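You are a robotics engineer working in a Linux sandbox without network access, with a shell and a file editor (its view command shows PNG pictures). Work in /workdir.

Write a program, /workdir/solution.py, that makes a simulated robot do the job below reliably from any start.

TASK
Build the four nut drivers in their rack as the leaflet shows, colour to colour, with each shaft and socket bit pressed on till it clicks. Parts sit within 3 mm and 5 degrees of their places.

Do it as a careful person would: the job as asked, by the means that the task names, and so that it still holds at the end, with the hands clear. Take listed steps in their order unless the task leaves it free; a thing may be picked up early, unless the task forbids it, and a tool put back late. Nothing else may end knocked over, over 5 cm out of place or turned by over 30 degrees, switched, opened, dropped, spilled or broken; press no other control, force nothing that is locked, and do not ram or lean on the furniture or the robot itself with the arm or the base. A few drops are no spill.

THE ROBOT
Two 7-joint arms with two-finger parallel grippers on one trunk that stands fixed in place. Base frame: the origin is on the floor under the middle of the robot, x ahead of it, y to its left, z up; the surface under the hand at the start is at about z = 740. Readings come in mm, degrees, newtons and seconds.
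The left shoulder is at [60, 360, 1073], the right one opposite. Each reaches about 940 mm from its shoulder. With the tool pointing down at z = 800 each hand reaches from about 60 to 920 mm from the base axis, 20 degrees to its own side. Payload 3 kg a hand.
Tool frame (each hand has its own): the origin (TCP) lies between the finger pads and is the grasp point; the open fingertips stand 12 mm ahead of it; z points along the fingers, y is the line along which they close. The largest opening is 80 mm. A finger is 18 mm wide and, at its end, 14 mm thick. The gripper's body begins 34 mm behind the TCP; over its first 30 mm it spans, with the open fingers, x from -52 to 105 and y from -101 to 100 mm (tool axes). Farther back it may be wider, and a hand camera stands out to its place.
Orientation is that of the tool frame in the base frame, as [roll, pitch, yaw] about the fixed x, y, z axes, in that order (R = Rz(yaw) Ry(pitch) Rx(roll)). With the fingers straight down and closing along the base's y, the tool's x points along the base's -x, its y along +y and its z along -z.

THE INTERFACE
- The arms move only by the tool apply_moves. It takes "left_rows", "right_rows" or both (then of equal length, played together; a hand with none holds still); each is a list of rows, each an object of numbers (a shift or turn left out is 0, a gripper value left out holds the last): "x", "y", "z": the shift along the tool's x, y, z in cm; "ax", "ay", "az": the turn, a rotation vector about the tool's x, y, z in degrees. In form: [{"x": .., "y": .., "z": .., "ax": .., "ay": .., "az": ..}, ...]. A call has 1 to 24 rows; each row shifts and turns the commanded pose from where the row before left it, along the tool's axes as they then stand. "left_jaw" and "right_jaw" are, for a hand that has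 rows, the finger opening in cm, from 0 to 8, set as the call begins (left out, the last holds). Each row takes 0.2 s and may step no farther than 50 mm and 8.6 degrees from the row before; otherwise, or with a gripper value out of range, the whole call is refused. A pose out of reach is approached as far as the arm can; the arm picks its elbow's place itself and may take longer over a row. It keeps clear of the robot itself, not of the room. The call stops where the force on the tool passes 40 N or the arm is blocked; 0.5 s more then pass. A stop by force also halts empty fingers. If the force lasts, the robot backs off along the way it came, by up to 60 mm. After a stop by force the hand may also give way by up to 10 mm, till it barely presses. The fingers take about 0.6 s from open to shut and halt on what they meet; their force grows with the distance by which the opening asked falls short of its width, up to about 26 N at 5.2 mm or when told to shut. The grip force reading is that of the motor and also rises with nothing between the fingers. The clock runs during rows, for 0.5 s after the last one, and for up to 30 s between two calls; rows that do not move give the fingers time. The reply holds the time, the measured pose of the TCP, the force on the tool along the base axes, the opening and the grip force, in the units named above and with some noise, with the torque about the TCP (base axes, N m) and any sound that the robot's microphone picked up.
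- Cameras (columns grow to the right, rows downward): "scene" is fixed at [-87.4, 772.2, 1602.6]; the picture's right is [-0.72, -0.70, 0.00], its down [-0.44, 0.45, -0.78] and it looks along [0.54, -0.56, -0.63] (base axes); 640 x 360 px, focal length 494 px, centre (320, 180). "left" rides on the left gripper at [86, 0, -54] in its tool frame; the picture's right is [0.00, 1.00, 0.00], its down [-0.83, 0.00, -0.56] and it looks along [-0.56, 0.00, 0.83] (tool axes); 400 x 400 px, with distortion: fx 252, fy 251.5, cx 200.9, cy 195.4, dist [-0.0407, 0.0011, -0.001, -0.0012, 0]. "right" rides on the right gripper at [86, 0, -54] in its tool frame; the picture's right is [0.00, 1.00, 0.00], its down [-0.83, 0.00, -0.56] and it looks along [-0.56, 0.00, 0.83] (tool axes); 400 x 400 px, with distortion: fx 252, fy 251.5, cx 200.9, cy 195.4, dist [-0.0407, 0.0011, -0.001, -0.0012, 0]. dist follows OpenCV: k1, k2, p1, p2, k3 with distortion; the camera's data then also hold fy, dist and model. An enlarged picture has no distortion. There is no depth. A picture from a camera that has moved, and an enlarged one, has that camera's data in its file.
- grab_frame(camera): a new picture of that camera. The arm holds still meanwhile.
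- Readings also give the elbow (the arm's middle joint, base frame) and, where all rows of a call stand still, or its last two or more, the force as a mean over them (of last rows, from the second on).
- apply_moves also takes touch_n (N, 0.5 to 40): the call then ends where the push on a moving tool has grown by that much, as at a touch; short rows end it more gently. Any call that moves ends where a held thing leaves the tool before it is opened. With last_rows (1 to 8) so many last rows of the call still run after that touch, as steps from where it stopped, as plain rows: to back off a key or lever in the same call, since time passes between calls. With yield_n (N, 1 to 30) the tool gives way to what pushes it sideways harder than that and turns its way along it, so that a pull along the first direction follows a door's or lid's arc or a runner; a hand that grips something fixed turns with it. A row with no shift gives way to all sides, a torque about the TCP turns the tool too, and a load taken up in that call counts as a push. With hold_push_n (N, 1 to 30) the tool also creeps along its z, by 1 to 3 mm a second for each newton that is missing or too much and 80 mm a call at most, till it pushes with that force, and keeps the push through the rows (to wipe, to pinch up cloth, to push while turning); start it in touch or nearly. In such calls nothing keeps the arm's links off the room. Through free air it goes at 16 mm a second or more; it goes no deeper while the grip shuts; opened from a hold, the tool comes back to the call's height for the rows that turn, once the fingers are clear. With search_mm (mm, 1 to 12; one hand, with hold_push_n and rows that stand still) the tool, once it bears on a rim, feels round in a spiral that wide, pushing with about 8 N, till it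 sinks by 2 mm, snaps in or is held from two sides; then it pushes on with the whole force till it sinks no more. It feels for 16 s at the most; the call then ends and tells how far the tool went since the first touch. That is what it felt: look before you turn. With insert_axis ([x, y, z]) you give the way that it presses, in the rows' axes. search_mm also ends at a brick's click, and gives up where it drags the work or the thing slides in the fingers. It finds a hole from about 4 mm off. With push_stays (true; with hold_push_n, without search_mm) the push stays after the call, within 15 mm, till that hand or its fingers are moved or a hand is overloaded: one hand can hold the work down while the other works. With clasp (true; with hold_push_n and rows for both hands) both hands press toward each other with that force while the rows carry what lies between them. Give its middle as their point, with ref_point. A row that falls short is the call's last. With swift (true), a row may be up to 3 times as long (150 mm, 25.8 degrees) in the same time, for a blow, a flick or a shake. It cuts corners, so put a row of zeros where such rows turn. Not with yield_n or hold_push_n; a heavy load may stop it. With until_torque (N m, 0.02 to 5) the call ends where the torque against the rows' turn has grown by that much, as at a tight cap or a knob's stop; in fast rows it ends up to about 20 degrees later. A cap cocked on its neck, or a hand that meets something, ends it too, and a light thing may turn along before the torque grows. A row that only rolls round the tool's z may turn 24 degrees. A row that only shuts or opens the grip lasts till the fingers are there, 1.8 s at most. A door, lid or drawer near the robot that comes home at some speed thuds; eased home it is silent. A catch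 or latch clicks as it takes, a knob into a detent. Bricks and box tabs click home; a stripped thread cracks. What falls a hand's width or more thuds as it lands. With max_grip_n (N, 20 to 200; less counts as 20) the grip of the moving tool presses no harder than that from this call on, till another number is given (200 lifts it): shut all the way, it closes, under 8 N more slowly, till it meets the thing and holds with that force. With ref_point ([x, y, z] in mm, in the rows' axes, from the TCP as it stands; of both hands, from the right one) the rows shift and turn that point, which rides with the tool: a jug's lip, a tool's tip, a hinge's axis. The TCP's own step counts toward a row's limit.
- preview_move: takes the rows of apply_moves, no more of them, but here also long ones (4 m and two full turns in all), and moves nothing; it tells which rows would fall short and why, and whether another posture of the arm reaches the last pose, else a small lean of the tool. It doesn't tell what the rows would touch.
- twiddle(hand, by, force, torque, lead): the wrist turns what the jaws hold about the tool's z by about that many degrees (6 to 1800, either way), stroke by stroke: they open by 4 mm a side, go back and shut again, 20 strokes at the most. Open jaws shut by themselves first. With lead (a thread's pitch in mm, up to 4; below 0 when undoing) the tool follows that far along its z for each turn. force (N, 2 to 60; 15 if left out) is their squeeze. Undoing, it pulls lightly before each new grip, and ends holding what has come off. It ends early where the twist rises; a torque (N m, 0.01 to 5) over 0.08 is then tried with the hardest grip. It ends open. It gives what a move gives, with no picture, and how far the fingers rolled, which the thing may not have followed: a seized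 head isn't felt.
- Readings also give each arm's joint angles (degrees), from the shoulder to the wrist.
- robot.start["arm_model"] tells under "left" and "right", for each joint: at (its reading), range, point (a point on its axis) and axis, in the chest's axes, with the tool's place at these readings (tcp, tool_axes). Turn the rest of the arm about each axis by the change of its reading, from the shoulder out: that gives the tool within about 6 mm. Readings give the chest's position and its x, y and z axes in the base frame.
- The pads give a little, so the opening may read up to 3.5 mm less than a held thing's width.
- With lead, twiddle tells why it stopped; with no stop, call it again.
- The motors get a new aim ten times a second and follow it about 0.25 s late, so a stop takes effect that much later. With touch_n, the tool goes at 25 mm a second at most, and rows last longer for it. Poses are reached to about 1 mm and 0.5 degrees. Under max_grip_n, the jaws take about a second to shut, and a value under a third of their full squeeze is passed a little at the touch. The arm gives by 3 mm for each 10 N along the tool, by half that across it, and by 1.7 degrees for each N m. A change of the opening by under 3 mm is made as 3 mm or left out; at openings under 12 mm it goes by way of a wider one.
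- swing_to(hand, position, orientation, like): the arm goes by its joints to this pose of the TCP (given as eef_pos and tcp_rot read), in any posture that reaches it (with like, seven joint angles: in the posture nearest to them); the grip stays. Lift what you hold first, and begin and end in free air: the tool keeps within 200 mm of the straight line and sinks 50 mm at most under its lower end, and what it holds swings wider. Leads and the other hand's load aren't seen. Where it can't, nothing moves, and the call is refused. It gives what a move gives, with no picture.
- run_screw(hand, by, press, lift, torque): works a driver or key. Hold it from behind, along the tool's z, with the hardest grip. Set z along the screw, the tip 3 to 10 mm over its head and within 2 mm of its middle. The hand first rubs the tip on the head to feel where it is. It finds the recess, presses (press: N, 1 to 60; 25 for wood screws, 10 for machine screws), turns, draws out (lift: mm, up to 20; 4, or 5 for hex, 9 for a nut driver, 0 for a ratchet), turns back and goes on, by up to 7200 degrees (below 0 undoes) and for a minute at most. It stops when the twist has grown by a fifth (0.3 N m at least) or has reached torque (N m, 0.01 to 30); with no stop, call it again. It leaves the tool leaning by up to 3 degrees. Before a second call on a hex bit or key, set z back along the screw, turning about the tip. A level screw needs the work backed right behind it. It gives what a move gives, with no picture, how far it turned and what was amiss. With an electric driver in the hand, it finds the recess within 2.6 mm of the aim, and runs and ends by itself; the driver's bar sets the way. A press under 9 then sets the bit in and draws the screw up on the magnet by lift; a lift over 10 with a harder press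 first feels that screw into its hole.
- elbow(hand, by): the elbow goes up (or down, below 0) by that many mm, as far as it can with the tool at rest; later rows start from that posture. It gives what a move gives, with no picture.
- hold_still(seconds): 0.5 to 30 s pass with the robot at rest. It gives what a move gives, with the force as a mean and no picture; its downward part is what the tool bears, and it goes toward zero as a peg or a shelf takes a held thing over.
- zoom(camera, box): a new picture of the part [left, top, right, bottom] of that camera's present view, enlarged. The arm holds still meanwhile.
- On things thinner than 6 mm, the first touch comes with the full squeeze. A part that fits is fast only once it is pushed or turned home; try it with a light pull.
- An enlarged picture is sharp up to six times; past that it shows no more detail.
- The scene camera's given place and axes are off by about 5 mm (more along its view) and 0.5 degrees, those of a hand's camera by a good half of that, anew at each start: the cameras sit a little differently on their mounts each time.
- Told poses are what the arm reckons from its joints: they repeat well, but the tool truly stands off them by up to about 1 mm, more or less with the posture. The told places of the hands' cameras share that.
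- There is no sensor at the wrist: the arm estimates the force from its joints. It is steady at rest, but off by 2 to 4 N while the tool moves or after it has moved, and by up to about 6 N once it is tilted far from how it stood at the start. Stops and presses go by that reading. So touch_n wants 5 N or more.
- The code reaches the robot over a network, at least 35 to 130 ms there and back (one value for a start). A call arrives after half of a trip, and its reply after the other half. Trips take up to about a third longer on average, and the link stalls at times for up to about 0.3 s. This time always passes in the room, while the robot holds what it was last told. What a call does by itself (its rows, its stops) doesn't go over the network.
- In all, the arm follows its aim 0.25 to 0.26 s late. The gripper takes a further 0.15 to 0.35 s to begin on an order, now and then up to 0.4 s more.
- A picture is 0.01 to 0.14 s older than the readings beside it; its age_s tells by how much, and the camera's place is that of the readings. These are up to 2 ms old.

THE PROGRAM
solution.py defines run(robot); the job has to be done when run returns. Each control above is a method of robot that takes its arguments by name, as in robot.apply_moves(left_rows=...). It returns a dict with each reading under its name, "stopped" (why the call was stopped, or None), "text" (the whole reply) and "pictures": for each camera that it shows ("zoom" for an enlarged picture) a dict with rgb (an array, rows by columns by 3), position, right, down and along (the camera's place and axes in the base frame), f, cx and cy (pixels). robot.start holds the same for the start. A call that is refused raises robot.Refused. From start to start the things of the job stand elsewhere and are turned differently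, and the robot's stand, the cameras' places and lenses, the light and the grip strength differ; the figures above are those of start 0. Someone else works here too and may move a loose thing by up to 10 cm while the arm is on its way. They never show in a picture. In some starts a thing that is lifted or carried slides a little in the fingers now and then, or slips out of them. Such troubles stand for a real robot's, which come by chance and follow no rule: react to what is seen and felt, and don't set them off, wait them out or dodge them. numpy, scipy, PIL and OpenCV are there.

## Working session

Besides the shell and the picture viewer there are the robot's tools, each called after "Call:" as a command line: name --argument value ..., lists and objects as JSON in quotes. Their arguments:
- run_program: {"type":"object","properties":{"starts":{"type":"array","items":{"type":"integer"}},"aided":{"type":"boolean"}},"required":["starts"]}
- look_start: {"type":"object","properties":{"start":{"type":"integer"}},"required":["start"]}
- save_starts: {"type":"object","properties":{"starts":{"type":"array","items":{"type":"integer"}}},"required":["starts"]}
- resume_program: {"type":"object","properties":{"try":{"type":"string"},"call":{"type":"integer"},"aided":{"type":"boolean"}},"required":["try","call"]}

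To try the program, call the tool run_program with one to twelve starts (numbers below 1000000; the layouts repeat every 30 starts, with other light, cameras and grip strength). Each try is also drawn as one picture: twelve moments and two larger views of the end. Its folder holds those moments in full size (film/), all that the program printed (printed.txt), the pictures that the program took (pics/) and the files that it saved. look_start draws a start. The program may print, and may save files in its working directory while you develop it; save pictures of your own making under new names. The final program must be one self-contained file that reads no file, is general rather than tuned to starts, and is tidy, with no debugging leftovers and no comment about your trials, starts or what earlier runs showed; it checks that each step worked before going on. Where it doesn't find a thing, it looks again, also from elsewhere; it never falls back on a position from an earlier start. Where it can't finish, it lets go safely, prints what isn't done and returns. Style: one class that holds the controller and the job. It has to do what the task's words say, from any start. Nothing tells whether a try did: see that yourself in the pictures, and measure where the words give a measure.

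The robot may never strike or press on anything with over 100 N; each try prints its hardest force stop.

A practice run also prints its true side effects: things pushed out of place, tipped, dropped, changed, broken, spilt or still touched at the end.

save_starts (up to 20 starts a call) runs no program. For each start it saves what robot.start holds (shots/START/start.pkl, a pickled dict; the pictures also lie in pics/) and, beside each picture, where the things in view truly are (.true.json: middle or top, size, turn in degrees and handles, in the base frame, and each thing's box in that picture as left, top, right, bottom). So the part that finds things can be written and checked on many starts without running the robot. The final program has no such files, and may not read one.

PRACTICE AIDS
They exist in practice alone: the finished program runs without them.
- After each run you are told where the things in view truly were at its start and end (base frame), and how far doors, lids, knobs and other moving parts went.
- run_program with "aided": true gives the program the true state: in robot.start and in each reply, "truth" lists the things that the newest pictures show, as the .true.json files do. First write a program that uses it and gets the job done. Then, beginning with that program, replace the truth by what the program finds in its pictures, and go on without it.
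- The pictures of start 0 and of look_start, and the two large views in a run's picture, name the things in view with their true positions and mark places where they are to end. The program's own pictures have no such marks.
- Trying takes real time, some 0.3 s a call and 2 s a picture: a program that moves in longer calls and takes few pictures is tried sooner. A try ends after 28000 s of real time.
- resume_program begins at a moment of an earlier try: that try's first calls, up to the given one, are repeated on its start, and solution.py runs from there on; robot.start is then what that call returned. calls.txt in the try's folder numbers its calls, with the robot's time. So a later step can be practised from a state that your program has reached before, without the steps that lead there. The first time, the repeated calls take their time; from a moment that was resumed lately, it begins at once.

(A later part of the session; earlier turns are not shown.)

```bash
cd /workdir && cat src/c_arm.py src/d_base.py src/e_room.py
```

```text
# ---------------------------------------------------------------- arms

def arm_chain(start, hand):
    arm, chest = start['arm_model'][hand], np.array(start['chest position'], float)
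    axes = np.array(start['chest axes'], float)
    tool = Rotation.from_matrix((np.array(arm['tool_axes']) @ axes).T).as_matrix()
    joint_axes = unit(np.array(arm['axis']) @ axes)
    return SimpleNamespace(rest=np.radians(arm['at']), limits=np.radians(arm['range']), axes=joint_axes,
                           skews=np.array([np.cross(np.eye(3), a) for a in joint_axes]),
                           points=np.array(arm['point']) @ axes + chest, tool=(np.array(arm['tcp']) @ axes + chest, tool))


def forward(chain, q):
    """Tool positions and rotations, joint points and joint axes for rows of joint angles."""
    R, t, points, axes = np.tile(np.eye(3), (len(q), 1, 1)), np.zeros((len(q), 3)), [], []
    for a, point, axis, K in zip((q - chain.rest).T[..., None, None], chain.points, chain.axes, chain.skews):
        points.append(R @ point + t)
        axes.append(R @ axis)
        R = R @ (np.eye(3) + np.sin(a) * K + (1 - np.cos(a)) * (K @ K))
        t = points[-1] - R @ point
    return R @ chain.tool[0] + t, R @ chain.tool[1], np.stack(points, 1), np.stack(axes, 1)


def solve(chain, poses, q, rounds=32):
    """Joint angles near q for a stack of poses, and how many degrees they stay off their limits (-1: out of reach)."""
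    for k in range(rounds):
        at, R, points, axes = forward(chain, q)
        error = np.hstack([(poses[0] - at) / 300, np.radians(rotvec(poses[1] @ R.swapaxes(1, 2)))])
        J = np.concatenate([np.cross(axes, at[:, None] - points) / 300, axes], 2)
        pull = (chain.rest - q) * (.5 if k < rounds - 8 else 0) * (np.arange(7) < 6)
        left = error - np.einsum('nji,nj->ni', J, pull)
        step = pull + (J @ np.linalg.solve(J.swapaxes(1, 2) @ J + 1e-3 * np.eye(6), left[..., None]))[..., 0]
        step *= np.minimum(1, .4 / np.maximum(1e-9, abs(step).max(1, keepdims=True)))
        q = np.clip(q + step, *chain.limits.T)
    margin = np.degrees(np.minimum(q - chain.limits[:, 0], chain.limits[:, 1] - q)).min(1)
    return q, np.where(np.linalg.norm(error, axis=1) < .003, margin, -1)


def postures(chain, poses):
    """The best posture for each of a stack of poses, and its margin."""
    n = len(poses[0])
    q = np.tile(chain.rest, (3 * n, 1))
    q[:, 6] = np.tile(chain.limits[6].mean() + np.radians([-105, 0, 105]), n)
    q, margin = solve(chain, some(poses, np.arange(3 * n) // 3), q)
    best = 3 * np.arange(n) + margin.reshape(-1, 3).argmax(1)
    return q[best], margin[best]


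def forearms(chain, q):
    """The forearm and wrist in each posture, as sets of solids."""
    _, R, points, axes = forward(chain, q)
    wrist, hinge = points[:, 4], axes[:, 5]
    return np.concatenate([solids((wrist, frame(wrist - points[:, 3], hinge)), [((-60, -65, -450), (60, 130, 35))]),
                           solids((wrist, frame(R[..., 2], hinge)), [((-135, -55, -80), (50, 55, 50))])], 1)


class Setback(Exception):
    """A step did not work out."""


class Builder:
    """Drives the two arms and does the job."""

    def __init__(self, robot):
        self.robot, self.now = robot, dict(robot.start)
        self.aim = {hand: self.pose(hand) for hand in SIDE}
        self.chain = {hand: arm_chain(robot.start, hand) for hand in SIDE}
        self.lens = {}
        for hand in SIDE:
            picture = robot.start['pictures'][hand]
            camera = np.array(picture['position']), np.column_stack([picture[k] for k in ('right', 'down', 'along')])
            self.lens[hand] = SimpleNamespace(mount=compose(inverse(self.pose(hand)), camera), f=picture['f'],
                                              centre=np.array([picture['cx'], picture['cy']]), trim=ORIGIN)
        self.sounds = ''
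        self.board = self.rack = None
        self.clutter = np.zeros((0, 5, 3))
        self.held = {hand: None for hand in SIDE}
        self.misgrips = []  # tool poses at which a grasp has failed
        # A part's state is 'unseen', 'loose', 'held' or 'seated'.
        self.parts = {(kind, colour): model(kind, colour, state='unseen', clicked=False, searches=0, missed_at=ORIGIN[0])
                      for kind in KINDS for colour in COLOURS}

    # ------------------------------------------------------------ readings and plain moves

    def pose(self, hand):
        return (np.array(self.now[hand + '_eef_pos'], float),
                Rotation.from_euler('xyz', self.now[hand + '_tcp_rot'], degrees=True).as_matrix())

    def width(self, hand):
        return self.now[hand + '_width']

    def joints(self, hand):
        return np.radians([self.now[hand + '_joint angles']])

    def command(self, hand, control, /, **arguments):
        """One call that moves a hand. Returns why it was stopped, or None; notices a part that has left the fingers."""
        reply = control(**arguments)
        self.now.update(reply)
        self.sounds += str(reply.get('heard') or '')
        for holder, hold in self.held.items():
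            if hold and self.width(holder) < 5:
                self.held[holder], self.aim[hand] = None, self.pose(hand)
                if not self.held[OTHER[holder]]:
                    hold.part.pose, hold.part.state = posed(hold.part, self.pose(holder)[0] * (1, 1, 0) + TABLE * EZ, EX), 'unseen'
                raise Setback('it slipped out of the fingers')
        return reply['stopped']

    def play(self, hand, rows, **options):
        return self.command(hand, self.robot.apply_moves, **{hand + '_rows': rows}, **options)

    def swing(self, hand, goal, q):
        """Goes through rows of joint angles to a pose; by halves, if one swing would stray or tilt a part too far."""
        chain, n = self.chain[hand], len(q)
        (p, R), direct = forward(chain, q)[:2], forward(chain, np.linspace(q[0], q[-1], n))[0]
        wide = (np.linalg.norm(p - np.linspace(p[0], p[-1], n), axis=1).max() > 170
                or min(p[0, 2], p[-1, 2]) - p[:, 2].min() > 35 or np.linalg.norm(p - direct, axis=1).max() > 14
                or self.held[hand] and angle(R[1:, :, 2], R[:-1, :, 2]).sum() > 55)
        if wide or not self.swing_once(hand, goal, q[-1]):
            if n < 3:
                self.move(hand, goal)
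            else:
                self.swing(hand, (p[n // 2], R[n // 2]), q[:n // 2 + 1])
                self.swing(hand, goal, q[n // 2:])

    def swing_once(self, hand, goal, q):
        """One swing to a pose in a given posture; tells whether the robot took it on."""
        turned = Rotation.from_matrix(goal[1]).as_euler('xyz', degrees=True)
        try:
            stopped = self.command(hand, self.robot.swing_to, hand=hand, position=goal[0].tolist(),
                                   orientation=turned.tolist(), like=np.degrees(q).tolist())
        except self.robot.Refused:
            self.log('swing refused', np.degrees(q))
            return False
        self.aim[hand] = self.pose(hand)
        if stopped or apart(self.pose(hand), goal, 5, 3):
            raise Setback(f'the {hand} hand was stopped: {stopped or "it fell short"}')
        self.aim[hand] = goal
        return True

    def drive(self, hand, *poses, step=45., pause=0, **options):
        """Moves straight through the poses, step mm a row at most. Returns why it was stopped, or None."""
        rows, path = [], [self.aim[hand]]
        for p, R in list(poses) + [(poses or path)[-1]] * pause:
            p0, R0 = path[-1]
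            swing = rotvec(R0.T @ R)
            n = int(max(np.linalg.norm(p - p0) / step, np.linalg.norm(swing) / 8.5)) + 1
            for k in range(1, n + 1):
                shift = path[-1][1].T @ (p - p0) / n / 10
                rows.append(dict(zip(('x', 'y', 'z', 'ax', 'ay', 'az'), map(float, (*shift, *swing / n)))))
                path.append((p0 + (p - p0) * k / n, R0 @ turn(swing, np.linalg.norm(swing) * k / n)))
        pressing = 'hold_push_n' in options
        for first in range(0, len(rows), 24):
            stopped = self.play(hand, rows[first:first + 24], **options)
            (p, R), (at, Rat) = path[min(first + 24, len(rows))], self.pose(hand)
            short = not pressing and apart((p, R), (at, Rat), 10, 5)
            if stopped or short:
                break
        # The rows count from the commanded pose, which the readings follow only loosely, and the arm gives under a push.
        if stopped:
            self.aim[hand] = at, Rat
        elif pressing or short or np.linalg.norm(at - p) > 3:
            push = -Rat[:, 2] @ self.now[hand + '_contact_force']
            self.aim[hand] = backed((at, Rat), -GIVE * push * (push > 5))
        else:
            gain, twist = .3 + .4 * min(1, np.linalg.norm(p - path[0][0]) / 200), rotvec(R.T @ Rat)
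            self.aim[hand] = p + gain * (at - p), R @ turn(twist, .25 * np.linalg.norm(twist))
        return stopped or ('the arm fell short' if short else None)

    def move(self, hand, *poses, **options):
        """A drive that has to arrive."""
        stopped = self.drive(hand, *poses, **options)
        if stopped:
            raise Setback(f'the {hand} hand was stopped: {stopped}')

    def settle(self, hand, pose, within=.5):
        """Goes to a nearby pose, again and again till the hand reads close to it."""
        for _ in range(5):
            self.move(hand, pose, step=12)
            if np.linalg.norm((self.pose(hand)[0] - pose[0])[:2]) < within:
                return

    def draw_back(self, hand, by):
        self.move(hand, backed(self.aim[hand], min(by, 12)), step=6)
        if by > 12:
            self.move(hand, backed(self.aim[hand], by - 12), step=20)

    def jaws(self, hand, opening):
        if abs(self.width(hand) - opening) > 1.5:
            self.play(hand, [{'x': 0.}], **{hand + '_jaw': float(np.clip(opening, 0, 80)) / 10})

    # ------------------------------------------------------------ cameras

    def view(self, hand, picture):
        rgb, centre = picture['rgb'], np.array([picture['cx'], picture['cy']], float)
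        if picture.get('dist') is not None:
            lens, plain = (np.array([[picture['f'], 0, centre[0]], [0, fy, centre[1]], [0, 0, 1]])
                           for fy in (picture.get('fy', picture['f']), picture['f']))
            rgb = cv2.undistort(rgb, lens, np.array(picture['dist'], float), None, plain)
        grown = np.array([-1, 1])[:, None]
        screens = [solids(self.pose(hand), gripper_boxes(self.width(hand))[:6] + .3 * grown),
                   solids(self.pose(OTHER[hand]), gripper_boxes(self.width(OTHER[hand])) + 1.5 * grown)]
        if self.rack:
            screens += [solids(self.rack, [((-22, -128, 0), (22, 128, RACK_TOP - 2))]), solids(self.board, [STAND])]
        told = np.array(picture['position']), np.column_stack([picture[k] for k in ('right', 'down', 'along')])
        eye, R = compose(compose(self.pose(hand), self.lens[hand].trim), compose(inverse(self.pose(hand)), told))
        return SimpleNamespace(rgb=rgb.astype(np.float32), f=picture['f'], centre=centre, eye=eye, axes=R.T, channels={},
                               doubt=.4, screens=np.concatenate(screens))

    def glance(self, hand):
        return self.view(hand, self.robot.grab_frame(camera=hand)['pictures'][hand])

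    def close_up(self, hand, points, rim):
        """An enlarged picture that holds the points with rim mm around them."""
        lens, points = self.lens[hand], np.atleast_2d(points)
        eye, R = compose(self.pose(hand), lens.mount)
        camera = SimpleNamespace(eye=eye, axes=R.T, f=lens.f, centre=lens.centre)
        pixels = project(camera, points)
        low, high = pixels.min(0), pixels.max(0)
        size = int(np.clip((high - low).max() + 2 * rim * scale(camera, points.mean(0)), 64, 400))
        left, top = np.clip((low + high - size) / 2, 0, 400 - size).astype(int).tolist()
        return self.view(hand, self.robot.zoom(camera=hand, box=[left, top, left + size, top + size])['pictures']['zoom'])

    def calibrate(self, hand):
        """Finds how a camera sits off its told place, by the hand's own black pads and two rack holes seen from both sides."""
        lines = np.array([[(6.4, 9.7, 11.7), (8.7, 9, -5.3), EY], [(8.7, 7.8, -5.4), (-8.5, 7.8, -5.3), EY],
                          [(6.4, 9.6, 11.6), (6.4, 0, 11.6), EZ], [(-8.5, 7.8, -5.2), (-8.5, 0, -5.2), -EZ]])
        lines[:, :2, 1] += self.width(hand) / 2
        sightings, sides = [], [1, -1]
        for yaw in (0, 180):
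            self.travel(hand, (to_world(self.rack, (0, 64 * SIDE[hand], 270)), turn(EZ, yaw) @ DOWN))
            pose, doubt = self.pose(hand), (np.eye(3), (4, 4, 4), (.01, .01, .01))
            for side in sides.copy():
                pad = model('lines', 'dark', pose, doubt, lines=lines * (1, side, 1), pivot=lines[0, 1] * (1, side, 1))
                if self.sight(pad, self.close_up(hand, to_world(pose, pad.lines[:, 0]), 7), 7, pose, sightings):
                    sides.remove(side)
            holes = [model('rack', 'dark', self.rack, doubt, holes=[y], pivot=np.array([0, y, RACK_TOP]))
                     for y in HOLE_Y.values() if y * SIDE[hand] > 0]
            view = self.close_up(hand, [middle(hole) for hole in holes], 30)
            for hole in holes:
                self.sight(hole, view, 12, pose, sightings)

        def misses(x):
            R, rack = turn(x[3:6], np.linalg.norm(x[3:6])), (self.rack[0] + (*x[6:8], 0), turn(EZ, x[8]) @ self.rack[1])
            spots = [thing.pivot if thing.kind == 'lines' else to_local(at, to_world(rack, thing.pivot)) for thing, at, _ in sightings]
            return np.concatenate([np.cross(R @ sight, spot - eye - x[:3]) / (.1 if thing.kind == 'lines' else .3)
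                                   for (thing, _, sight), spot in zip(sightings, spots)] + [x / (3, 3, 3, .4, .4, .4, 20, 20, 5)])

        eye = self.lens[hand].mount[0]
        result = least_squares(misses, np.zeros(9), loss='soft_l1', f_scale=3)
        x = result.x
        self.log('calibrate', hand, x, len(sightings), result.fun)
        R = turn(x[3:6], np.linalg.norm(x[3:6]))
        self.lens[hand].trim = eye + x[:3] - R @ eye, R

    @staticmethod
    def sight(thing, view, reach, pose, sightings):
        """Notes the direction, in the frame of the tool at a pose, in which a thing shows; tells whether it does."""
        slide(thing, view, reach)
        fit([thing], [view])
        if quality(thing) > .5:
            sightings.append((thing, pose, unit(middle(thing) - view.eye) @ pose[1]))
        return quality(thing) > .5

    # ------------------------------------------------------------ the room, and ways through it

    def ground(self):
        table = solids(ORIGIN, [((0, -1500, TABLE - 100), (2000, 1500, TABLE))])
        return np.concatenate([table, solids(self.board, [BOARD])]) if self.board else table

    def seat(self, part):
        """Where the base of a part belongs."""
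        return to_world(self.rack, (0, HOLE_Y[part.colour], HOLE_FLOOR + SIZES[part.kind].base))

    def things(self, without=(), finished=False):
        """All that stands on the table, as solids; if finished, as it will stand once the handles and shafts are in."""
        found = [self.clutter]
        if self.rack:
            pegs = [((-83, y - 3, 0), (-77, y + 3, 6)) for y in PEG_Y]
            ribs = [((x, y - 15, 0), (x + 11, y + 15, 9)) for y in CRADLE_Y.values() for x in (-7, 58)]
            found += [solids(self.board, [STAND] + pegs + ribs), solids(self.rack, RACK)]
        for part in self.parts.values():
            if finished:
                found.append(solids((self.seat(part), self.rack[1]), bounds(part.shape)))
            if part.state != 'held' and part.pose is not None and (part.kind == 'bit' or not finished) and all(part is not other for other in without):
                found.append(solids((part.pose[0], frame(part.pose[1][:, 2], self.board[1][:, 1] / 10 + EZ)), bounds(part.shape)))
        return np.concatenate(found)

    def hand_solids(self, hand, poses, width=None):
        """A hand and what it holds, at one pose or a stack of them."""
        sets = [solids(poses, gripper_boxes(self.width(hand) if width is None else width))]
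        if self.held[hand]:
            sets.append(solids(compose(poses, self.held[hand].grip), bounds(self.held[hand].part.shape)))
        return np.concatenate(sets, -3)

    def arm_solids(self, hand):
        return np.concatenate([self.hand_solids(hand, self.pose(hand)), forearms(self.chain[hand], self.joints(hand))[0]])

    def room(self, hand):
        """Everything that a hand has to stay clear of."""
        return np.concatenate([self.ground(), self.things(), self.arm_solids(OTHER[hand])])

    def ease(self, hand, poses, merit, room, most=60):
        """The merits of poses, less what their postures lack; only the most promising are tried, the rest get -inf."""
        tried, result = ranked(merit, most), np.full(len(merit), -np.inf)
        if len(tried):
            q, margin = postures(self.chain[hand], some(poses, tried))
            fine = (margin > 4) & (clearance(forearms(self.chain[hand], q), room, 10) > 3)
            result[tried[fine]] = (merit[tried] - np.maximum(0, 25 - margin) / 4)[fine]
        return result

    def gaps(self, hand, q, room):
        """How far a hand, what it holds and its forearm stay from the room in each posture."""
        chain = self.chain[hand]
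        p, R = forward(chain, q)[:2]
        return np.minimum(clearance(self.hand_solids(hand, (p, R)), room), clearance(forearms(chain, q), room) + 8)

    def exits(self, hand, pose, q, room):
        """The clear straight ways out of a pose, each as (cost, pose at its end, posture there)."""
        ways = [-length * pose[1][:, 2] for length in (0, 30, 70, 120, 190)] + [length * EZ for length in (35, 70, 120, 190)]
        ways += [np.array([-110, 0, 120]), 120 * (EZ - pose[1][:, 2])]
        ways = np.unique(np.round(ways), axis=0)
        p = pose[0] + (ways[:, None] * np.linspace(0, 1, 12)[:, None]).reshape(-1, 3)
        q, margin = solve(self.chain[hand], (p, np.tile(pose[1], (len(p), 1, 1))), np.tile(q, (len(p), 1)), 8)
        gaps = np.where(margin > 0, self.gaps(hand, q, room), -99).reshape(-1, 12)
        # A part is best carried low, and well back from the table's edge.
        costs = np.linalg.norm(ways, axis=1) + (np.maximum(0, -2 * ways[:, 0]) + ways[:, 2]) * bool(self.held[hand])
        return [(cost, shifted(pose, way), end) for cost, way, gap, end in zip(costs, ways, gaps, q[11::12])
                if not way.any() or gap[1:].min() > min(gap[0], 5) - 1]

    def route(self, hand, goal):
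        """The cheapest clear way to a pose: straight out, a swing of the joints, straight in.

        Returns the swing's ends and postures, or None. A held part goes along a straight line where it can."""
        chain, room, best = self.chain[hand], self.room(hand), (-np.inf,)
        pairs = itertools.product(self.exits(hand, self.aim[hand], self.joints(hand), room),
                                  self.exits(hand, goal, postures(chain, some(goal, None))[0], room))
        for (_, a, qa), (_, b, qb) in sorted(pairs, key=lambda pair: pair[0][0] + pair[1][0]):
            q = np.linspace(qa, qb, int(np.degrees(abs(qb - qa)).sum() / 5) + 2)
            if self.held[hand]:
                straight, margin = solve(chain, (np.linspace(a[0], b[0], len(q)), forward(chain, q)[1]), q, 8)
                q = straight if margin.min() > 0 else q
            best = max(best, (self.gaps(hand, q, room).min(), a, b, q), key=lambda way: way[0])
            if best[0] > 25:
                break
        return best[1:] if best[0] > 8 else None

    def travel(self, hand, *goals):
        """Goes to the first of the poses that has a clear way, and returns it."""
        for goal in goals:
            if not apart(self.pose(hand), goal):
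                return goal
            way = self.route(hand, goal)
            if way:
                if apart(self.aim[hand], way[0]):
                    self.move(hand, way[0])
                self.swing(hand, *way[1:])
                if apart(way[1], goal):
                    self.move(hand, goal)
                return goal
        raise Setback(f'the {hand} hand has no clear way')

    def park(self, hand):
        self.travel(hand, PARK[hand])

    def parked(self, hand):
        """A parked arm, as solids."""
        q = postures(self.chain[hand], some(PARK[hand], None))[0]
        return np.concatenate([solids(PARK[hand], gripper_boxes(80)), forearms(self.chain[hand], q)[0]])

    def vantage(self, hand, target, elevations, distances, liking, pitches=(0,), room=None):
        """The best tool poses for looking at a target; liking rates the lines of sight.

        The first elevation, distance and pitch of the tool are liked best."""
        room, mount = self.room(hand) if room is None else room, self.lens[hand].mount
        heading, elevation, distance, pitch = grid(range(0, 360, 15), elevations, distances, pitches)
        sight, R = (turn(EZ, heading) @ turn(EY, elevation))[..., 0], turn(EZ, heading) @ turn(EY, -pitch) @ DOWN
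        eye = target - sight * distance[:, None]
        poses = eye - R @ mount[0], R
        gaps = clearance(self.hand_solids(hand, poses, 80), room)
        in_sight = clearance(rods(eye, target - 25 * sight, 1), np.concatenate([self.things(), self.arm_solids(OTHER[hand])]), 12)
        merit = (liking(sight) + gaps / 10 + np.clip(in_sight, -4, 12) / 1.5 - abs(distance - distances[0]) / 25
                 - abs(elevation - elevations[0]) / 8 - abs(pitch - pitches[0]) / 8)
        return best_of(poses, self.ease(hand, poses, np.where(gaps > 18, merit, -np.inf), room, 150))

    def look_at(self, target, distance, liking=lambda sight: 6 * sight[:, 0], hand=None, elevations=(62, 54, 70)):
        """Takes a free hand's camera to where it sees the target from above, and returns that hand."""
        nearer = 'left' if target[1] > 0 else 'right'
        for hand in [hand] if hand else [h for h in (nearer, OTHER[nearer]) if not self.held[h]]:
            if abs(self.pose(OTHER[hand])[0][1] - target[1]) < 330:
                self.park(OTHER[hand])
            poses = self.vantage(hand, target, elevations, distance + np.array([0, 50, 110]), liking)
            if poses:
                self.travel(hand, *poses)
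                self.jaws(hand, 80)
                return hand
        raise Setback('there is no place to look from')
```

```bash
cd /workdir && cat src/f_find.py
```

```text
    # ------------------------------------------------------------ finding things

    def find_board(self):
        """Finds the board by the pattern of its handles and shafts; returns the views."""
        marks, views = [], []
        for colour in COLOURS:
            y = CRADLE_Y[colour]
            marks += [(colour, [(x, y + dy, 13) for x in (-10, 25, 60) for dy in (-8, 8)], 1),
                      (colour, [(x, y + dy, 13) for x in (-10, 60) for dy in (-22, 22)] + [(-28, y, 13), (88, y, 13)], -1),
                      (colour, [(-80, STAND_Y[colour], z) for z in (45, 60)], .4)]
        for x, y in ((600, 170), (750, 280), (450, 280)):
            views += [self.glance(self.look_at(np.array([x, y * side, TABLE]), 480, hand=hand)) for hand, side in SIDE.items()]
            self.board, merit = lay_out(marks, views, (560, 0, BOARD_TOP), (240, 280, 36))
            self.log('board', self.board, merit)
            if merit > 2:
                return views
        self.board = None
        raise Setback('the board is not to be seen')

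    @staticmethod
    def place_rack(views, near):
        """The rack's rough pose, by its colour patches and dark holes, and how well it shows there."""
        marks = []
        for colour, y in HOLE_Y.items():
            marks += [(colour, [(x, y + dy, z) for x, z in ((-32, 3), (-26, 3), (-21, 15)) for dy in (-13, 0, 13)], 1),
                      (colour, [(-29, y - 26, 3), (-29, y + 26, 3), (-44, y, 3), (-21, y, 34)], -1),
                      ('dark', [(0, y, RACK_TOP)], .3), ('dark', [(0, y + dy, RACK_TOP) for dy in (-22, 22)], -.3)]
        return lay_out(marks, views, near, (110, 110, 36))

    def find_rack(self):
        """Looks at the rack and places it, by the handles in it and its empty holes; returns a view of its surroundings."""
        for distance in (300, 390):
            hand, before = self.look_at(self.rack[0], distance), self.rack
            view = self.glance(hand)
            pose, merit = self.place_rack([view], self.rack[0])
            self.move_rack(pose)
            close, pairs = self.close_up(hand, to_world(pose, [(0, y, z) for y in (-96, 96) for z in (46, 105)]), 25), []
            for colour, y in HOLE_Y.items():
                thing = model('rack', 'dark', pose, holes=[y], pivot=np.array([0, y, RACK_TOP]))
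                if self.parts['handle', colour].state == 'seated':
                    thing = self.parts['handle', colour]
                if self.refit(thing, close, 10):
                    pairs.append((y * EY, middle(thing)))
            self.move_rack(aligned(pairs) if len(pairs) > 1 else pose if merit > 2.5 else before)
            self.log('rack', self.rack, pose, len(pairs), merit)
            if len(pairs) > 1 or merit > 2.5:
                return view
        raise Setback('the rack is not to be seen')

    def move_rack(self, pose):
        self.rack = pose
        for part in self.parts.values():
            if part.state == 'seated':
                self.mark_seated(part)

    def find_clutter(self, views):
        """Notes the leaflet behind the board, and any large coloured thing beside it, as solids."""
        lean = turn(EY, 26)
        marks = [('pale', [lean @ (0, y, 6) for y in range(-200, 201, 25)], 1), ('pale', [(-7, y, 0) for y in range(-200, 201, 25)], -1),
                 ('pale', [lean @ (0, y, z) for y in (-203, 203) for z in (10, 30, 50)], .5),
                 ('pale', [lean @ (0, y, z) for y in (-218, 218) for z in (10, 30, 50)], -.5)]
        foot, merit = lay_out(marks, views, to_world(self.board, (220, 0, TABLE - BOARD_TOP)), (100, 220, 30))
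        self.log('leaflet', foot, merit)
        self.clutter = np.concatenate([solids((foot[0], foot[1] @ lean), [((-1, -218, -5), (10, 218, 305))]),
                                       solids(foot, [((60, -218, 0), (200, 218, 120))])])
        x, y, z = grid(range(-200, 421, 20), range(-640, 641, 20), (-4, 20, 45))
        cells = to_world(self.board, np.column_stack([x, y, z]))
        for colour, side in itertools.product(COLOURS, SIDE.values()):
            full = (side * y > 335) & covered(cells, views, colour).reshape(-1, 3).cumprod(1, dtype=bool).ravel()
            for row, level in set(zip(y[full], z[full])):
                xs = x[full & (y == row) & (z == level)]
                box = (xs.min() - 14, row - 14, -9), (xs.max() + 14, row + 14, level + 22)
                self.clutter = np.concatenate([self.clutter, solids(self.board, [box])])

    def survey(self):
        """Finds everything on the table. Handles and shafts are looked for where the board keeps them, just before each is taken."""
        for hand in SIDE:
            self.jaws(hand, 80)
            self.move(hand, shifted(self.aim[hand], EZ * max(0, 1080 - self.aim[hand][0][2])))
        views = self.find_board()
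        self.rack = self.place_rack(views, to_world(self.board, (45, 0, 0)))[0]
        self.find_clutter(views)
        pairs = []
        for hand, side in SIDE.items():
            self.park(OTHER[hand])
            self.calibrate(hand)
            self.look_at(to_world(self.board, (20, 230 * side, 0)), 330, lambda sight: -6 * sight[:, 0], hand)
            views.append(self.glance(hand))
            places = {colour: np.array([25, y, 13]) for colour, y in CRADLE_Y.items() if y * side > 0}
            close = self.close_up(hand, to_world(self.board, list(places.values())), 60)
            for colour, place in places.items():
                handle = self.parts['handle', colour]
                handle.pose = posed(handle, to_world(self.board, place), self.board[1][:, 0])
                if self.refit(handle, close, 12):
                    handle.state = 'loose'
                    pairs.append((place, middle(handle)))
        if len(pairs) > 2:
            self.board = aligned(pairs)
        for colour, y in STAND_Y.items():
            shaft = self.parts['shaft', colour]
            shaft.pose, shaft.state = (to_world(self.board, (-80, y, 3)), self.board[1]), 'loose'
        views.append(self.find_rack())
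        self.find_clutter(views)
        for part in self.parts.values():
            if part.state == 'unseen':
                self.attempt(self.search, part, views[::-1])

    def refit(self, part, view, reach):
        """Places a part that rests at a known height by one view; tells whether it is there."""
        before = part.pose
        slide(part, view, reach, ways=LEVEL)
        part.doubt = np.eye(3), (2, 2, .3), (.7, .7, 6)
        fit([part], [view], self.standing())
        self.log('refit', part, before)
        if quality(part) < .5:
            part.pose = before
        return quality(part) >= .5

    def standing(self):
        return [part for part in self.parts.values() if part.state in ('loose', 'seated')]

    def mark_seated(self, part):
        part.pose, part.state = (self.seat(part), self.rack[1]), 'seated'

    def sits(self, part, hands):
        """Whether a part shows in its place to one of the hands' cameras."""
        others = [other for other in self.standing() if other is not part]
        for hand in hands:
            guess = model(part.kind, part.colour, (self.seat(part), self.rack[1]), (np.eye(3), (2, 2, 2), (2, 2, .1)))
            view = self.close_up(hand, ends(guess), 20)
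            slide(guess, view, 9, others)
            fit([guess], [view], others)
            self.log('sits', guess, guess.pose[0] - self.seat(part))
            if quality(guess) > .5 and np.linalg.norm(guess.pose[0] - self.seat(part)) < 7.5:
                return True
        return False

    def inspect(self, parts):
        """Looks at the rack from its front, and if need be from aslant; returns those of the parts that are not in their places."""
        for heading in (0, 40):
            if parts:
                target = to_world(self.rack, (0, np.mean([HOLE_Y[part.colour] for part in parts]), 110))
                along = turn(EZ, heading) @ self.rack[1][:, 0]
                hand = self.look_at(target, 300, lambda sight: 20 * sight @ along, elevations=(35, 45, 55))
                parts = [part for part in parts if not self.sits(part, [hand])]
        return parts

    def strays(self, view, part):
        """The patches of a part's colour in a view that nothing known accounts for; in a second search, faint ones too."""
        grown, y = np.array([-3, 3])[:, None], HOLE_Y[part.colour]
        known = [solids(other.pose, bounds(other.shape) + grown) for other in self.standing() if other.colour == part.colour]
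        patches = solids(self.rack, [((-39, y - 20, 2), (-20, y + 20, 4)), ((-22, y - 20, 3), (-20, y + 20, 27))])
        return blobs(view, tinted(view, part.colour, part.searches == 2), np.concatenate(known + [patches, self.clutter]))

    def fixtures(self):
        return np.concatenate([self.ground(), solids(self.board, [STAND]), solids(self.rack, RACK)])

    def floor(self, point):
        """The height of what a thing at a point would rest on."""
        fixed = self.fixtures()
        over = (abs(np.einsum('nij,nj->ni', fixed[:, 2:4], point - fixed[:, 0])) < fixed[:, 1, :2]).all(1)
        return tops(fixed)[over & (tops(fixed) < point[2])].max(initial=TABLE)

    def on_seat(self, part):
        return np.linalg.norm((part.pose[0] - self.seat(part))[:2]) < 5 and part.pose[1][2, 2] > .98

    def search(self, part, views=()):
        """Looks for a part in the given views, round where it was last, then all over the table; each time from other sides."""
        last = self.board[0] if part.pose is None else middle(part) * (1, 1, 0) + BOARD_TOP * EZ
        if part.pose is not None and np.linalg.norm((last - self.seat(part))[:2]) < 30 and not self.inspect([part]):
            self.mark_seated(part)
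            part.state = 'seated' if part.clicked or part.kind == 'handle' else 'loose'
            return
        places = to_world(self.board, np.column_stack(grid((-100, 130), (-110, 110, -330, 330, -560, 560), [0])))
        places = [(last, 0), (last, 80), (last, -80)] + [(place, 0) for place in sorted(places, key=lambda place: np.linalg.norm(place - last))]
        part.searches += 1
        tried = []
        for view in views:
            if part.state == 'unseen':
                self.follow_up(part, view, tried)
        for place, aside in places:
            inward = turn(EZ, aside + (0, 0, 50, -50)[part.searches]) @ unit((self.rack[0] - place) * (1, .3, 0))
            if part.state == 'unseen':
                self.attempt(lambda: self.follow_up(part, self.glance(self.look_at(place, 300, lambda sight: 12 * sight @ inward)), tried))
        if part.state == 'unseen':
            raise Setback('it is nowhere to be seen')

    def follow_up(self, part, view, tried):
        """Takes a closer look at the patches in a view that may be a part, unless their spots were tried twice already."""
        usual, likely = {'handle': (26, 70), 'shaft': (12, 28), 'bit': (13, 16)}[part.kind], []
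        for blob in self.strays(view, part):
            spot = at_height(blob, BOARD_TOP + 8)
            size = blob.size * np.linalg.norm(spot - blob.eye)
            if .2 * usual[0] < size[0] < 2.2 * usual[0] and .3 * usual[1] < size[1] < 2.2 * usual[1] and np.linalg.norm(spot - self.board[0]) < 700:
                likely.append((abs(np.log(size / usual)).sum(), spot, blob))
        self.log('strays', part, [r[:2] for r in likely])
        for _, spot, blob in sorted(likely, key=lambda entry: entry[0])[:3]:
            if part.state == 'unseen' and sum(np.linalg.norm(spot - old) < 20 for old in tried) < 2:
                tried.append(spot)
                self.attempt(self.identify, part, blob)

    def identify(self, part, blob):
        """Looks at a patch of a missing part's colour from two or three sides, till it is clear what it is and how it lies."""
        views, seen, sights, hand = [], [], [], None
        spot, ends_of_sight = at_height(blob, BOARD_TOP + 8), [at_height(blob, z) for z in (TABLE, TABLE + 70)]
        size = blob.size * np.linalg.norm(spot - blob.eye)

        def liking(sight):
            """First from where the patch was seen, then from other sides."""
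            return np.min([np.minimum(angle(sight, old), 45) / 2 for old in sights], 0) + sight[:, 0] if sights else 6 * sight @ blob.sight

        def unlikeness(other):
            return (abs(np.log(other.size.prod() * np.sum((spot - other.eye) ** 2) / size.prod()))
                    + np.linalg.norm(np.cross(spot - other.eye, other.sight)) / 20)

        for _ in range(3):
            hand = self.look_at(spot, 190, liking, hand, (55, 47, 63))
            view = self.close_up(hand, ends_of_sight, 24 + .8 * size[1])
            sights.append(unit(spot - view.eye))
            found = [other for other in self.strays(view, part) if other.size[0] * np.linalg.norm(spot - view.eye) > 2.5]
            if found:
                views.append(view)
                seen.append(min(found, key=unlikeness))
                ends_of_sight = [at_height(seen[-1], z) for z in (TABLE, TABLE + 70)]
                spot = at_height(seen[-1], BOARD_TOP + 8)
            if not seen or len(seen) > 1 and found and self.recognise(part.colour, views, seen):
                return

    def recognise(self, colour, views, seen):
        """Notes which part a patch seen in several views is, and how it lies; tells whether that is clear."""
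        centre = crossing(np.array([b.eye for b in seen]), np.array([b.sight for b in seen]))
        planes = [np.cross(b.sight, b.along) for b in seen]
        axes = [unit(np.cross(*planes[-2:])), EZ, *turn(EZ, range(0, 180, 30)) @ unit(np.cross(planes[-1], EZ))]
        long = max(b.size[1] * np.linalg.norm(centre - b.eye) for b in seen)
        guesses = []
        for kind in KINDS:
            if self.parts[kind, colour].state in ('unseen', 'loose') and (long > 24 if kind == 'handle' else long < 45):
                for axis in axes + [-axis for axis in axes[:3] if kind == 'handle']:
                    guess = model(kind, colour, None, (np.eye(3), (5, 5, 5), (20, 20, 20)))
                    guess.pose = posed(guess, centre, axis)
                    others = [other for other in self.standing() if other is not self.parts[kind, colour]]
                    triangulate(guess, views, others)
                    guesses.append(guess)
        if not guesses:
            return False
        best = max(guesses, key=lambda g: quality(g) + (.05 * np.clip(neck_at_top(g, views), -2, 0) if g.kind == 'handle' else 0))
        self.log('identify', best, [(g.kind[0], round(quality(g), 2)) for g in sorted(guesses, key=quality)[-4:]], (neck_at_top if best.kind == 'handle' else marks_at_top)(best, views))
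        part, at, axis, enough = self.parts[best.kind, colour], middle(best), best.pose[1][:, 2], .6
        floor, size = self.floor(at), SIZES[best.kind]
        if best.kind != 'handle' and marks_at_top(best, views) < 0:
            axis = -axis
        if abs(at[2] - floor - thickness(best) / 2) < 4.5 and abs(axis[2]) < .14:
            at, axis, enough = np.array([*at[:2], floor + thickness(best) / 2]), unit(axis * (1, 1, 0)), .5
            best.doubt = np.eye(3), (2, 2, .05), (.1, .1, 5)
        elif abs(at[2] - floor - size.length / 2) < 9 and abs(axis[2]) > .97:
            if best.kind == 'bit':
                best.pose = np.array([*at[:2], floor]), np.eye(3)
                axis = -EZ * np.sign(sum(squareness(best, view, 25) for view in views))
            at, axis = np.array([*at[:2], floor + (size.middle if axis[2] > 0 else size.length - size.middle)]), EZ * np.sign(axis[2])
            best.doubt, enough = (np.eye(3), (2, 2, .05), (.1, .1, .1)), .4
        best.pose = posed(best, at, axis)
        fit([best], views, [other for other in self.standing() if other is not part])
        self.log('found' if quality(best) > enough else 'unclear', best)
        if abs(axis[2]) < .9 and clearance(rods(*ends(best), 1)[None], self.fixtures())[0] < -2:
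            return False
        if quality(best) > enough:
            part.pose, part.state, part.searches = posed(part, middle(best), best.pose[1][:, 2]), 'loose', 0
            if self.on_seat(part) and (part.clicked or part.kind == 'handle'):
                self.mark_seated(part)
        return quality(best) > enough
```

```bash
cd /workdir && sed -n 1,290p src/g_job.py
```

```text
    # ------------------------------------------------------------ taking a part and laying it down

    @staticmethod
    def grasps(part, direct, pitches):
        """Ways to grip a resting part, as arrays: the tool's pose, the way that it may stay back from there and how far,
        the merit, the height gripped, the width there, and the width that the fingers have to straddle.

        A direct grip leads on to the part's place: it is at the top, or leaves the top free for the other hand."""
        size, axis, thick = SIZES[part.kind], part.pose[1][:, 2], thickness(part)
        if abs(axis[2]) > .7:
            heading, pitch, aside = grid(range(0, 360, 15), *([[0], [0]] if direct else [pitches, (0, -5, 5)]))
            square, lower = frame(-np.sign(axis[2]) * axis, EY) @ turn(EZ, heading), 5 * (abs(pitch) > 40)
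            height = size.top_grip - lower if axis[2] > 0 else size.length - size.top_grip - 3 + lower
            merit, slack, width, span = 0, 0, thick, thick
        else:
            down, heights = unit(axis * axis[2] - EZ), size.side_grips if direct else size.any_grips
            skews = [0] if direct else [0, -15, 15, -30, 30] + [90, 75, 105] * (part.kind == 'bit')
            roll, pitch, skew, flip, height = grid(range(-20, 21, 10), (0, -10, -20) if direct else pitches, skews,
                                                   [0] if direct else [0, 180], heights)
            square = frame(down, np.cross(axis, down)) @ turn(EX, roll) @ turn(EZ, skew + flip)
            cosine, sine = abs(turn(EZ, skew)[:, 0, :2].T)
            off, endwise = height - heights[0], sine > .9
            merit = -abs(roll) / 8 - 12 * sine * cosine - sine - abs(off) * (8 + 40 * sine * cosine) / size.length
            slack = 8.9 if direct else abs(turn(EY, pitch)[:, 2]) @ (9, 0, 12) - 3.1
            # A bit may also be gripped from end to end, and then a little beside its axis.
            aside, height, width = off / 2 * endwise, height - off * endwise, np.where(endwise, size.length, thick)
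            span = np.where(endwise, size.length * sine + thick * cosine, (thick + 18 * sine) / (cosine + 1e-6))
        R, values = square @ turn(EY, pitch), (slack, merit - abs(pitch) / 8 - abs(aside) / 3, height, width, span)
        poses = to_world(part.pose, np.outer(height, EZ)) + aside[:, None] * square[..., 0], R
        return poses, -(R if direct else square)[..., 2], *np.broadcast_arrays(*values)

    def plan(self, part, direct, finished=False, pitches=USUAL_PITCHES):
        """The best grasp of a resting part that a hand can make without touching anything else, or None."""
        room = np.concatenate([self.ground(), self.things([part], finished)])
        low = tops(room) < middle(part)[2]
        poses, *values = self.grasps(part, direct, pitches)
        which, gap = np.arange(len(poses[0])).repeat(3), np.tile((6, 4, 2.5), len(poses[0]))
        poses, (up, slack, worth, height, width, span) = some(poses, which), (value[which] for value in values)
        opening = span + 2 * gap
        tips = np.concatenate([gripper_boxes(opening)[:, :2], gripper_boxes(width)[:, :2]], 2)
        closing = np.stack([tips.min(2), tips.max(2)], 2)
        # The fingertips go as far past the part's axis as what lies under them allows.
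        back, deep = np.minimum(2., slack), np.ones(len(slack), bool)
        while deep.any():
            deep[deep] = clearance(solids(some(shifted(poses, back[:, None] * up), deep), closing[deep]), room[low], 2) < 1.35
            back += .5 * deep
            deep &= back <= slack
        poses, gaps = shifted(poses, back[:, None] * up), np.where(back <= slack, 12., 0)
        swept = solids(poses, gripper_boxes(opening) - [HOVER * EZ, 0 * EZ])
        for sets, others, factor in ((solids(poses, closing), ~low, 4), (swept[:, :2], ~low, 1), (swept[:, 2:], slice(None), 1)):
            gaps[gaps > 2] = np.minimum(gaps[gaps > 2], factor * clearance(sets[gaps > 2], room[others], 12))
        worth = worth - (6 - gap) ** 2 / 3 + 5 * np.log(np.maximum(gaps, 1) / 12) - back / 3 - angle(poses[1][..., 2], -EZ) / 12
        for p, R in self.misgrips:
            worth -= 8 * (np.linalg.norm(poses[0] - p, axis=1) < 6) * (abs(poses[1][..., 1] @ R[:, 1]) > .98)
        best, upright = None, part.pose[1][2, 2] > .7
        for hand in SIDE:
            merit = np.where(gaps > 2, worth - np.linalg.norm(poses[0] - self.chain[hand].points[0], axis=1) / 150, -np.inf)
            if direct:
                merit += self.docking(hand if upright else OTHER[hand], part)[1]
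            for by in (0, HOVER):
                merit = self.ease(hand, backed(poses, by), merit, np.concatenate([room, self.parked(OTHER[hand])]), 200)
            k = merit.argmax()
            if merit[k] > (best.merit if best else -np.inf):
                best = SimpleNamespace(merit=merit[k], hand=hand, grip=compose(inverse(some(poses, k)), part.pose),
                                       opening=opening[k], height=height[k], width=width[k])
        return best if best or direct or finished or pitches is ALL_PITCHES else self.plan(part, False, False, ALL_PITCHES)

    def pick(self, part, direct):
        """Grips a part and lifts it; returns the hand."""
        for _ in range(3):
            plan = self.plan(part, direct)
            if not plan:
                raise Setback('no hand gets at it')
            hand, before = plan.hand, middle(part)
            self.log('plan', part, hand, direct, plan.merit, compose(part.pose, inverse(plan.grip)), plan.opening, plan.height, plan.grip[0])
            self.park(OTHER[hand])
            self.travel(hand, backed(compose(part.pose, inverse(plan.grip)), HOVER))
            self.jaws(hand, plan.opening)
            self.confirm(part, hand)
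            if np.linalg.norm(middle(part) - before) < 4:
                break
        grasp = compose(part.pose, inverse(plan.grip))
        self.settle(hand, backed(grasp, 20 + SIZES[part.kind].length - plan.height if part.pose[1][2, 2] > .7 else 24))
        self.misgrips.append(grasp)
        self.reach_for(hand, grasp)
        self.grip(hand, part, plan.height, plan.width)
        self.misgrips.pop()
        self.held[hand].direct = direct
        self.draw_back(hand, HOVER)
        return hand

    def confirm(self, part, hand):
        """Makes sure that a part still rests where it is thought to, as far as a hand can see that.

        A part that a search has found again on the very spot where it was missed is taken to be there."""
        axis, play = part.pose[1][:, 2], 12 if self.on_seat(part) else .6 * SIZES[part.kind].length
        view, before, fits = self.close_up(hand, ends(part), 15 + .3 * SIZES[part.kind].length), part.pose, {}
        if len(outline(part, view, self.standing())[0]) < 12:
            return
        for reach in [0] + [play] * bool(abs(axis[2]) < .1 or self.on_seat(part)):
            if reach:
                slide(part, view, reach, self.standing(), axis)
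            if self.refit(part, view, 12):
                fits[quality(part) + .03 * bool(reach)] = part.pose
            part.pose = before
        if fits:
            part.pose = fits[max(fits)]
        elif np.linalg.norm(middle(part) - part.missed_at) > 4:
            part.state, part.missed_at = 'unseen', middle(part)
            raise Setback('it is not where it was')

    def reach_for(self, hand, grasp):
        """The last stretch to a grasp, ending at any touch."""
        for _ in range(2):
            if not self.drive(hand, grasp, step=3, touch_n=8) or np.linalg.norm(self.pose(hand)[0] - grasp[0]) < 1.5:
                return
            self.say(hand, 'touched')
            self.draw_back(hand, 6)
        self.mistrust(grasp[0])
        raise Setback('the fingers met something')

    def mistrust(self, point):
        """Has the parts that lie round a point looked for afresh."""
        for part in self.standing():
            if abs(part.pose[1][2, 2]) < .5 and np.linalg.norm(middle(part) - point) < 110:
                part.state = 'unseen'

    def grip(self, hand, part, height, width):
        """Shuts the fingers on a part, which they centre and square up."""
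        self.jaws(hand, 0)
        self.say(hand, 'grip')
        if not width - 4 < self.width(hand) < width + 1.5:
            self.jaws(hand, width + 10)
            if part.state == 'loose':
                part.state = 'unseen'
            raise Setback('the fingers missed it')
        pose = self.pose(hand)
        axis = unit(part.pose[1][:, 2] @ pose[1] * (EY if width > thickness(part) else EX + EZ))
        base = to_local(pose, to_world(part.pose, height * EZ)) * (1, 0, 1) - height * axis
        self.held[hand], part.state = SimpleNamespace(part=part, grip=(base, frame(axis, EY + EZ)), direct=True), 'held'

    def release(self, hand):
        """Lets go of what a hand holds, and draws the hand back."""
        self.held[hand] = None
        self.jaws(hand, self.width(hand) + 10)
        self.draw_back(hand, HOVER)

    def resting_places(self, hand):
        """The best poses for setting a held part down on the board, such that it can then be taken directly."""
        hold = self.held[hand]
        part, size, axis = hold.part, SIZES[hold.part.kind], hold.grip[1][:, 2]
        x, y, heading = grid(range(-100, -19, 16), range(-290, 291, 20), (0, 30, -30, 90, -90))
        spots, spin = to_world(self.board, np.column_stack([x, y, 0 * x])), self.board[1] @ turn(EZ, heading)
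        standing = abs(axis[2]) > .7
        R = spin @ (DOWN @ frame(np.sign(axis[2]) * axis, EY).T if standing else frame(EX, -EZ) @ frame(axis, EZ).T)
        rise = (size.length if standing else thickness(part)) / 2
        poses = spots + rise * EZ - R @ to_world(hold.grip, size.length / 2 * EZ), R
        aside = spin[..., 0] * (size.length / 2 - size.side_grips[0])
        again = spots + (2 * rise * EZ if standing else 15 * EZ - aside), spin @ DOWN
        gaps = np.minimum(clearance(self.hand_solids(hand, poses, 50), self.things(), 20),
                          clearance(solids(again, gripper_boxes(40)), self.things([part], True), 20))
        merit = np.where(gaps > 4, gaps / 2 - abs(heading) / 30 - np.hypot(x + 50, y) / 60, -np.inf)
        room = np.concatenate([self.ground(), self.things()])
        fetch = [self.ease(h, again, merit, room, 200) + self.docking(h if standing and axis[2] < 0 else OTHER[h], part)[1] for h in SIDE]
        merit, places = self.ease(hand, poses, np.max(fetch + [merit - 100], 0), self.room(hand), 300), []
        while len(places) < 10 and np.isfinite(merit).any():
            k = merit.argmax()
            merit[(np.hypot(x - x[k], y - y[k]) < 45) & (heading == heading[k])] = -np.inf
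            part.pose = compose(some(poses, k), hold.grip)
            places.append((not self.plan(part, True, part.kind == 'bit'), len(places), k))
        return [some(poses, k) for *_, k in sorted(places)]

    def put_down(self, hand):
        """Sets a held part down on a free spot of the board; if the fingers stand out below it, they touch first."""
        hold = self.held[hand]
        part = hold.part
        self.park(OTHER[hand])
        pose = self.travel(hand, *[shifted(place, 30 * EZ) for place in self.resting_places(hand)])
        level = compose(pose, hold.grip)[0][2] - 30
        self.check_grip(hand)
        pose = shifted(pose, EZ * (level - compose(pose, hold.grip)[0][2]))
        pose = shifted(pose, -EZ * min(0, clearance(solids(pose, gripper_boxes(self.width(hand)))[None], self.ground())[0]))
        self.log('put down', pose)
        if self.drive(hand, shifted(pose, 5 * EZ), step=4, touch_n=10):
            self.mistrust(pose[0])
        self.drive(hand, shifted(pose, -2 * EZ), step=1, touch_n=6)
        self.say(hand, 'down')
        base, R = compose((self.pose(hand)[0], pose[1]), hold.grip)
        part.pose, part.state = (np.array([*base[:2], level]), R), 'loose'
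        self.release(hand)
        self.confirm(part, hand)

    def plan_shove(self, part):
        """The best way to push a lying part by one end into the open: the hand, its pose at that end, and two directions,
        along the part and on from there. None if there is none."""
        room, length = np.concatenate([self.ground(), self.things([part])]), SIZES[part.kind].length
        end, aside, veer, stroke, yaw, pitch = grid((-1, 1), (0, -6, 6, -9, 9), (0, -12, 12, -25, 25), (40, 85, 130), (0, 180), range(-36, 37, 6))
        centre, along = ends(part).mean(0), np.outer(end, unit(part.pose[1][:, 2] * (1, 1, 0)))
        floor, push = self.floor(centre), (turn(EZ, veer) @ along[..., None])[..., 0] * stroke[:, None]
        R, rise = frame(-EZ, along) @ turn(EZ, yaw) @ turn(EY, pitch), floor - centre[2] + 2.2 + 9 * abs(np.sin(np.radians(pitch)))
        touch = backed((centre - along * (length / 2 + 14) + aside[:, None] * np.cross(EZ, along) + np.outer(rise, EZ), R), 12)
        start, walls = shifted(touch, -12 * along), room[tops(room) > floor + 2]
        body = part.pose[0], frame(part.pose[1][:, 2], EZ)
        core = rods(*ends(part), .7 * part.shape[1, 1])
        gaps = np.where(clearance(solids(shifted(touch, 5 * along), gripper_boxes(0)[:2]), core) < -1, 12., 0)
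        before = min(0, clearance(solids(body, bounds(part.shape))[None], walls)[0])
        for share in np.linspace(0, 1, 7):
            gaps[clearance(solids(shifted(body, share * push), bounds(part.shape)), walls) < before - 1.5] = 0
        for poses in [backed(start, by) for by in (HOVER, 20, 0)] + [shifted(touch, share * push) for share in np.linspace(0, 1, 7)]:
            gaps[gaps > 1.5] = np.minimum(gaps[gaps > 1.5], clearance(solids(some(poses, gaps > 1.5), gripper_boxes(0)), room, 12))
        free = clearance(solids(shifted(body, push), bounds(part.shape)), walls, 35)
        merit = free - stroke / 15 - (abs(pitch) + abs(veer) + abs(aside)) / 6
        merit[(gaps <= 1.5) | (to_local(self.board, centre + push)[:, 0] < -165)] = -np.inf
        options = []
        for hand in SIDE:
            worth = merit
            for poses in (backed(start, HOVER), shifted(touch, push)):
                worth = self.ease(hand, poses, worth, np.concatenate([room, self.parked(OTHER[hand])]), 200)
            options.append((worth.max(), hand, worth.argmax()))
        worth, hand, k = max(options)
        return (hand, some(touch, k), along[k], push[k]) if np.isfinite(worth) else None

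    def shove(self, part):
        """Pushes a part that cannot be gripped into the open, with shut fingers."""
        plan, before = abs(part.pose[1][2, 2]) < .5 and self.plan_shove(part), middle(part)
        if not plan:
            part.state = 'unseen'
            self.mistrust(before)
            raise Setback('no hand gets at it')
        hand, touch, along, push = plan
        self.log('shove', part, plan)
        self.park(OTHER[hand])
        self.travel(hand, backed(shifted(touch, -12 * along), HOVER))
        self.confirm(part, hand)
        if np.linalg.norm(middle(part) - before) < 6:
            touch = shifted(touch, middle(part) - before)
            self.jaws(hand, 0)
            self.settle(hand, backed(shifted(touch, -12 * along), 30))
            self.reach_for(hand, shifted(touch, -12 * along))
            part.pose, part.state = shifted(part.pose, push), 'unseen'
            self.drive(hand, touch, shifted(touch, push), step=4, touch_n=10)
            self.say(hand, 'shoved')
            self.move(hand, shifted(self.aim[hand], -5 * unit(push)))
            self.draw_back(hand, HOVER)

    # ------------------------------------------------------------ from hand to hand

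    def meeting(self, giver, opening):
        """The best poses for a hand to hold out its part to the other one: low, near, and well back from the table's edge."""
        part, grip = self.held[giver].part, self.held[giver].grip
        x, y, z, heading, pitch = grid(range(-130, 71, 50), range(-360, 361, 60), (135, 160, 190, 230, 270, 310), (90, 70, 50), (88, 75, 60))
        poses = to_world(self.board, np.column_stack([x, y, z])), turn(EZ, -SIDE[giver] * heading) @ turn(EY, -pitch) @ DOWN
        detour = sum(np.linalg.norm((poses[0] - end)[:, :2], axis=1) for end in (self.pose(giver)[0], self.seat(part)))
        room, merits = np.concatenate([self.ground(), self.things()]), []
        for side in (1, -1):
            takes = compose(compose(poses, grip), (SIZES[part.kind].top_grip * EZ, frame(-EZ, side * np.cross(EZ, grip[1][1]))))
            gaps = np.minimum(clearance(self.hand_solids(giver, poses), room),
                              clearance(solids(takes, gripper_boxes(opening)), room))
            merit = -z / 25 + np.minimum(x, 0) / 25 - detour / 100 - angle(takes[1][..., 2], -EZ) / 15 + gaps / 10
            merit = self.ease(giver, poses, np.where(gaps > 25, merit, -np.inf), room, 1200)
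            merits.append(self.ease(OTHER[giver], takes, merit, room, 300))
        merit, result = np.max(merits, 0), np.full(len(x), -np.inf)
        for k in ranked(merit, 40):
            way = merit[k] > result.max() and self.route(giver, some(poses, k))
            if way:
                corners = np.array([self.pose(giver)[0], way[0][0], way[1][0], poses[0][k]])
                result[k] = merit[k] - (corners[:, 2].max() - corners[3, 2] + corners[[0, 3], 0].min() - corners[:, 0].min()) / 25
        self.log('meeting', best_of(poses, result)[:1], result.max())
        return best_of(poses, result)

    def check_grip(self, hand):
        """Looks how far a held part has slid along its own axis; returns the view."""
        pose, hold = self.pose(hand), self.held[hand]
        part = hold.part
        part.pose = compose(pose, hold.grip)
        view, axis, merits = self.close_up(hand, ends(part), 22), part.pose[1][:, 2], {}
        for by in (-6, 0, 6) if part.kind == 'bit' else range(-24, 13, 6):
            guess = model(part.kind, part.colour, shifted(part.pose, by * axis), (pose[1], (1.5, .4, 1.5), (.3, 1, .3)))
            slide(guess, view, 3, self.standing(), axis)
            fit([guess], [view], self.standing())
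            merits[quality(guess) + .08 * (by == 0)] = (middle(guess) - middle(part)) @ axis if by else 0
        self.log('slid', part, merits[max(merits)], max(merits))
        part.pose = shifted(part.pose, merits[max(merits)] * axis)
        hold.grip = compose(inverse(pose), part.pose)
        return view

    def look_at_offer(self, giver):
        """Places a held part by both cameras, as the other hand has to reckon with it."""
        pose, hold = self.pose(giver), self.held[giver]
```

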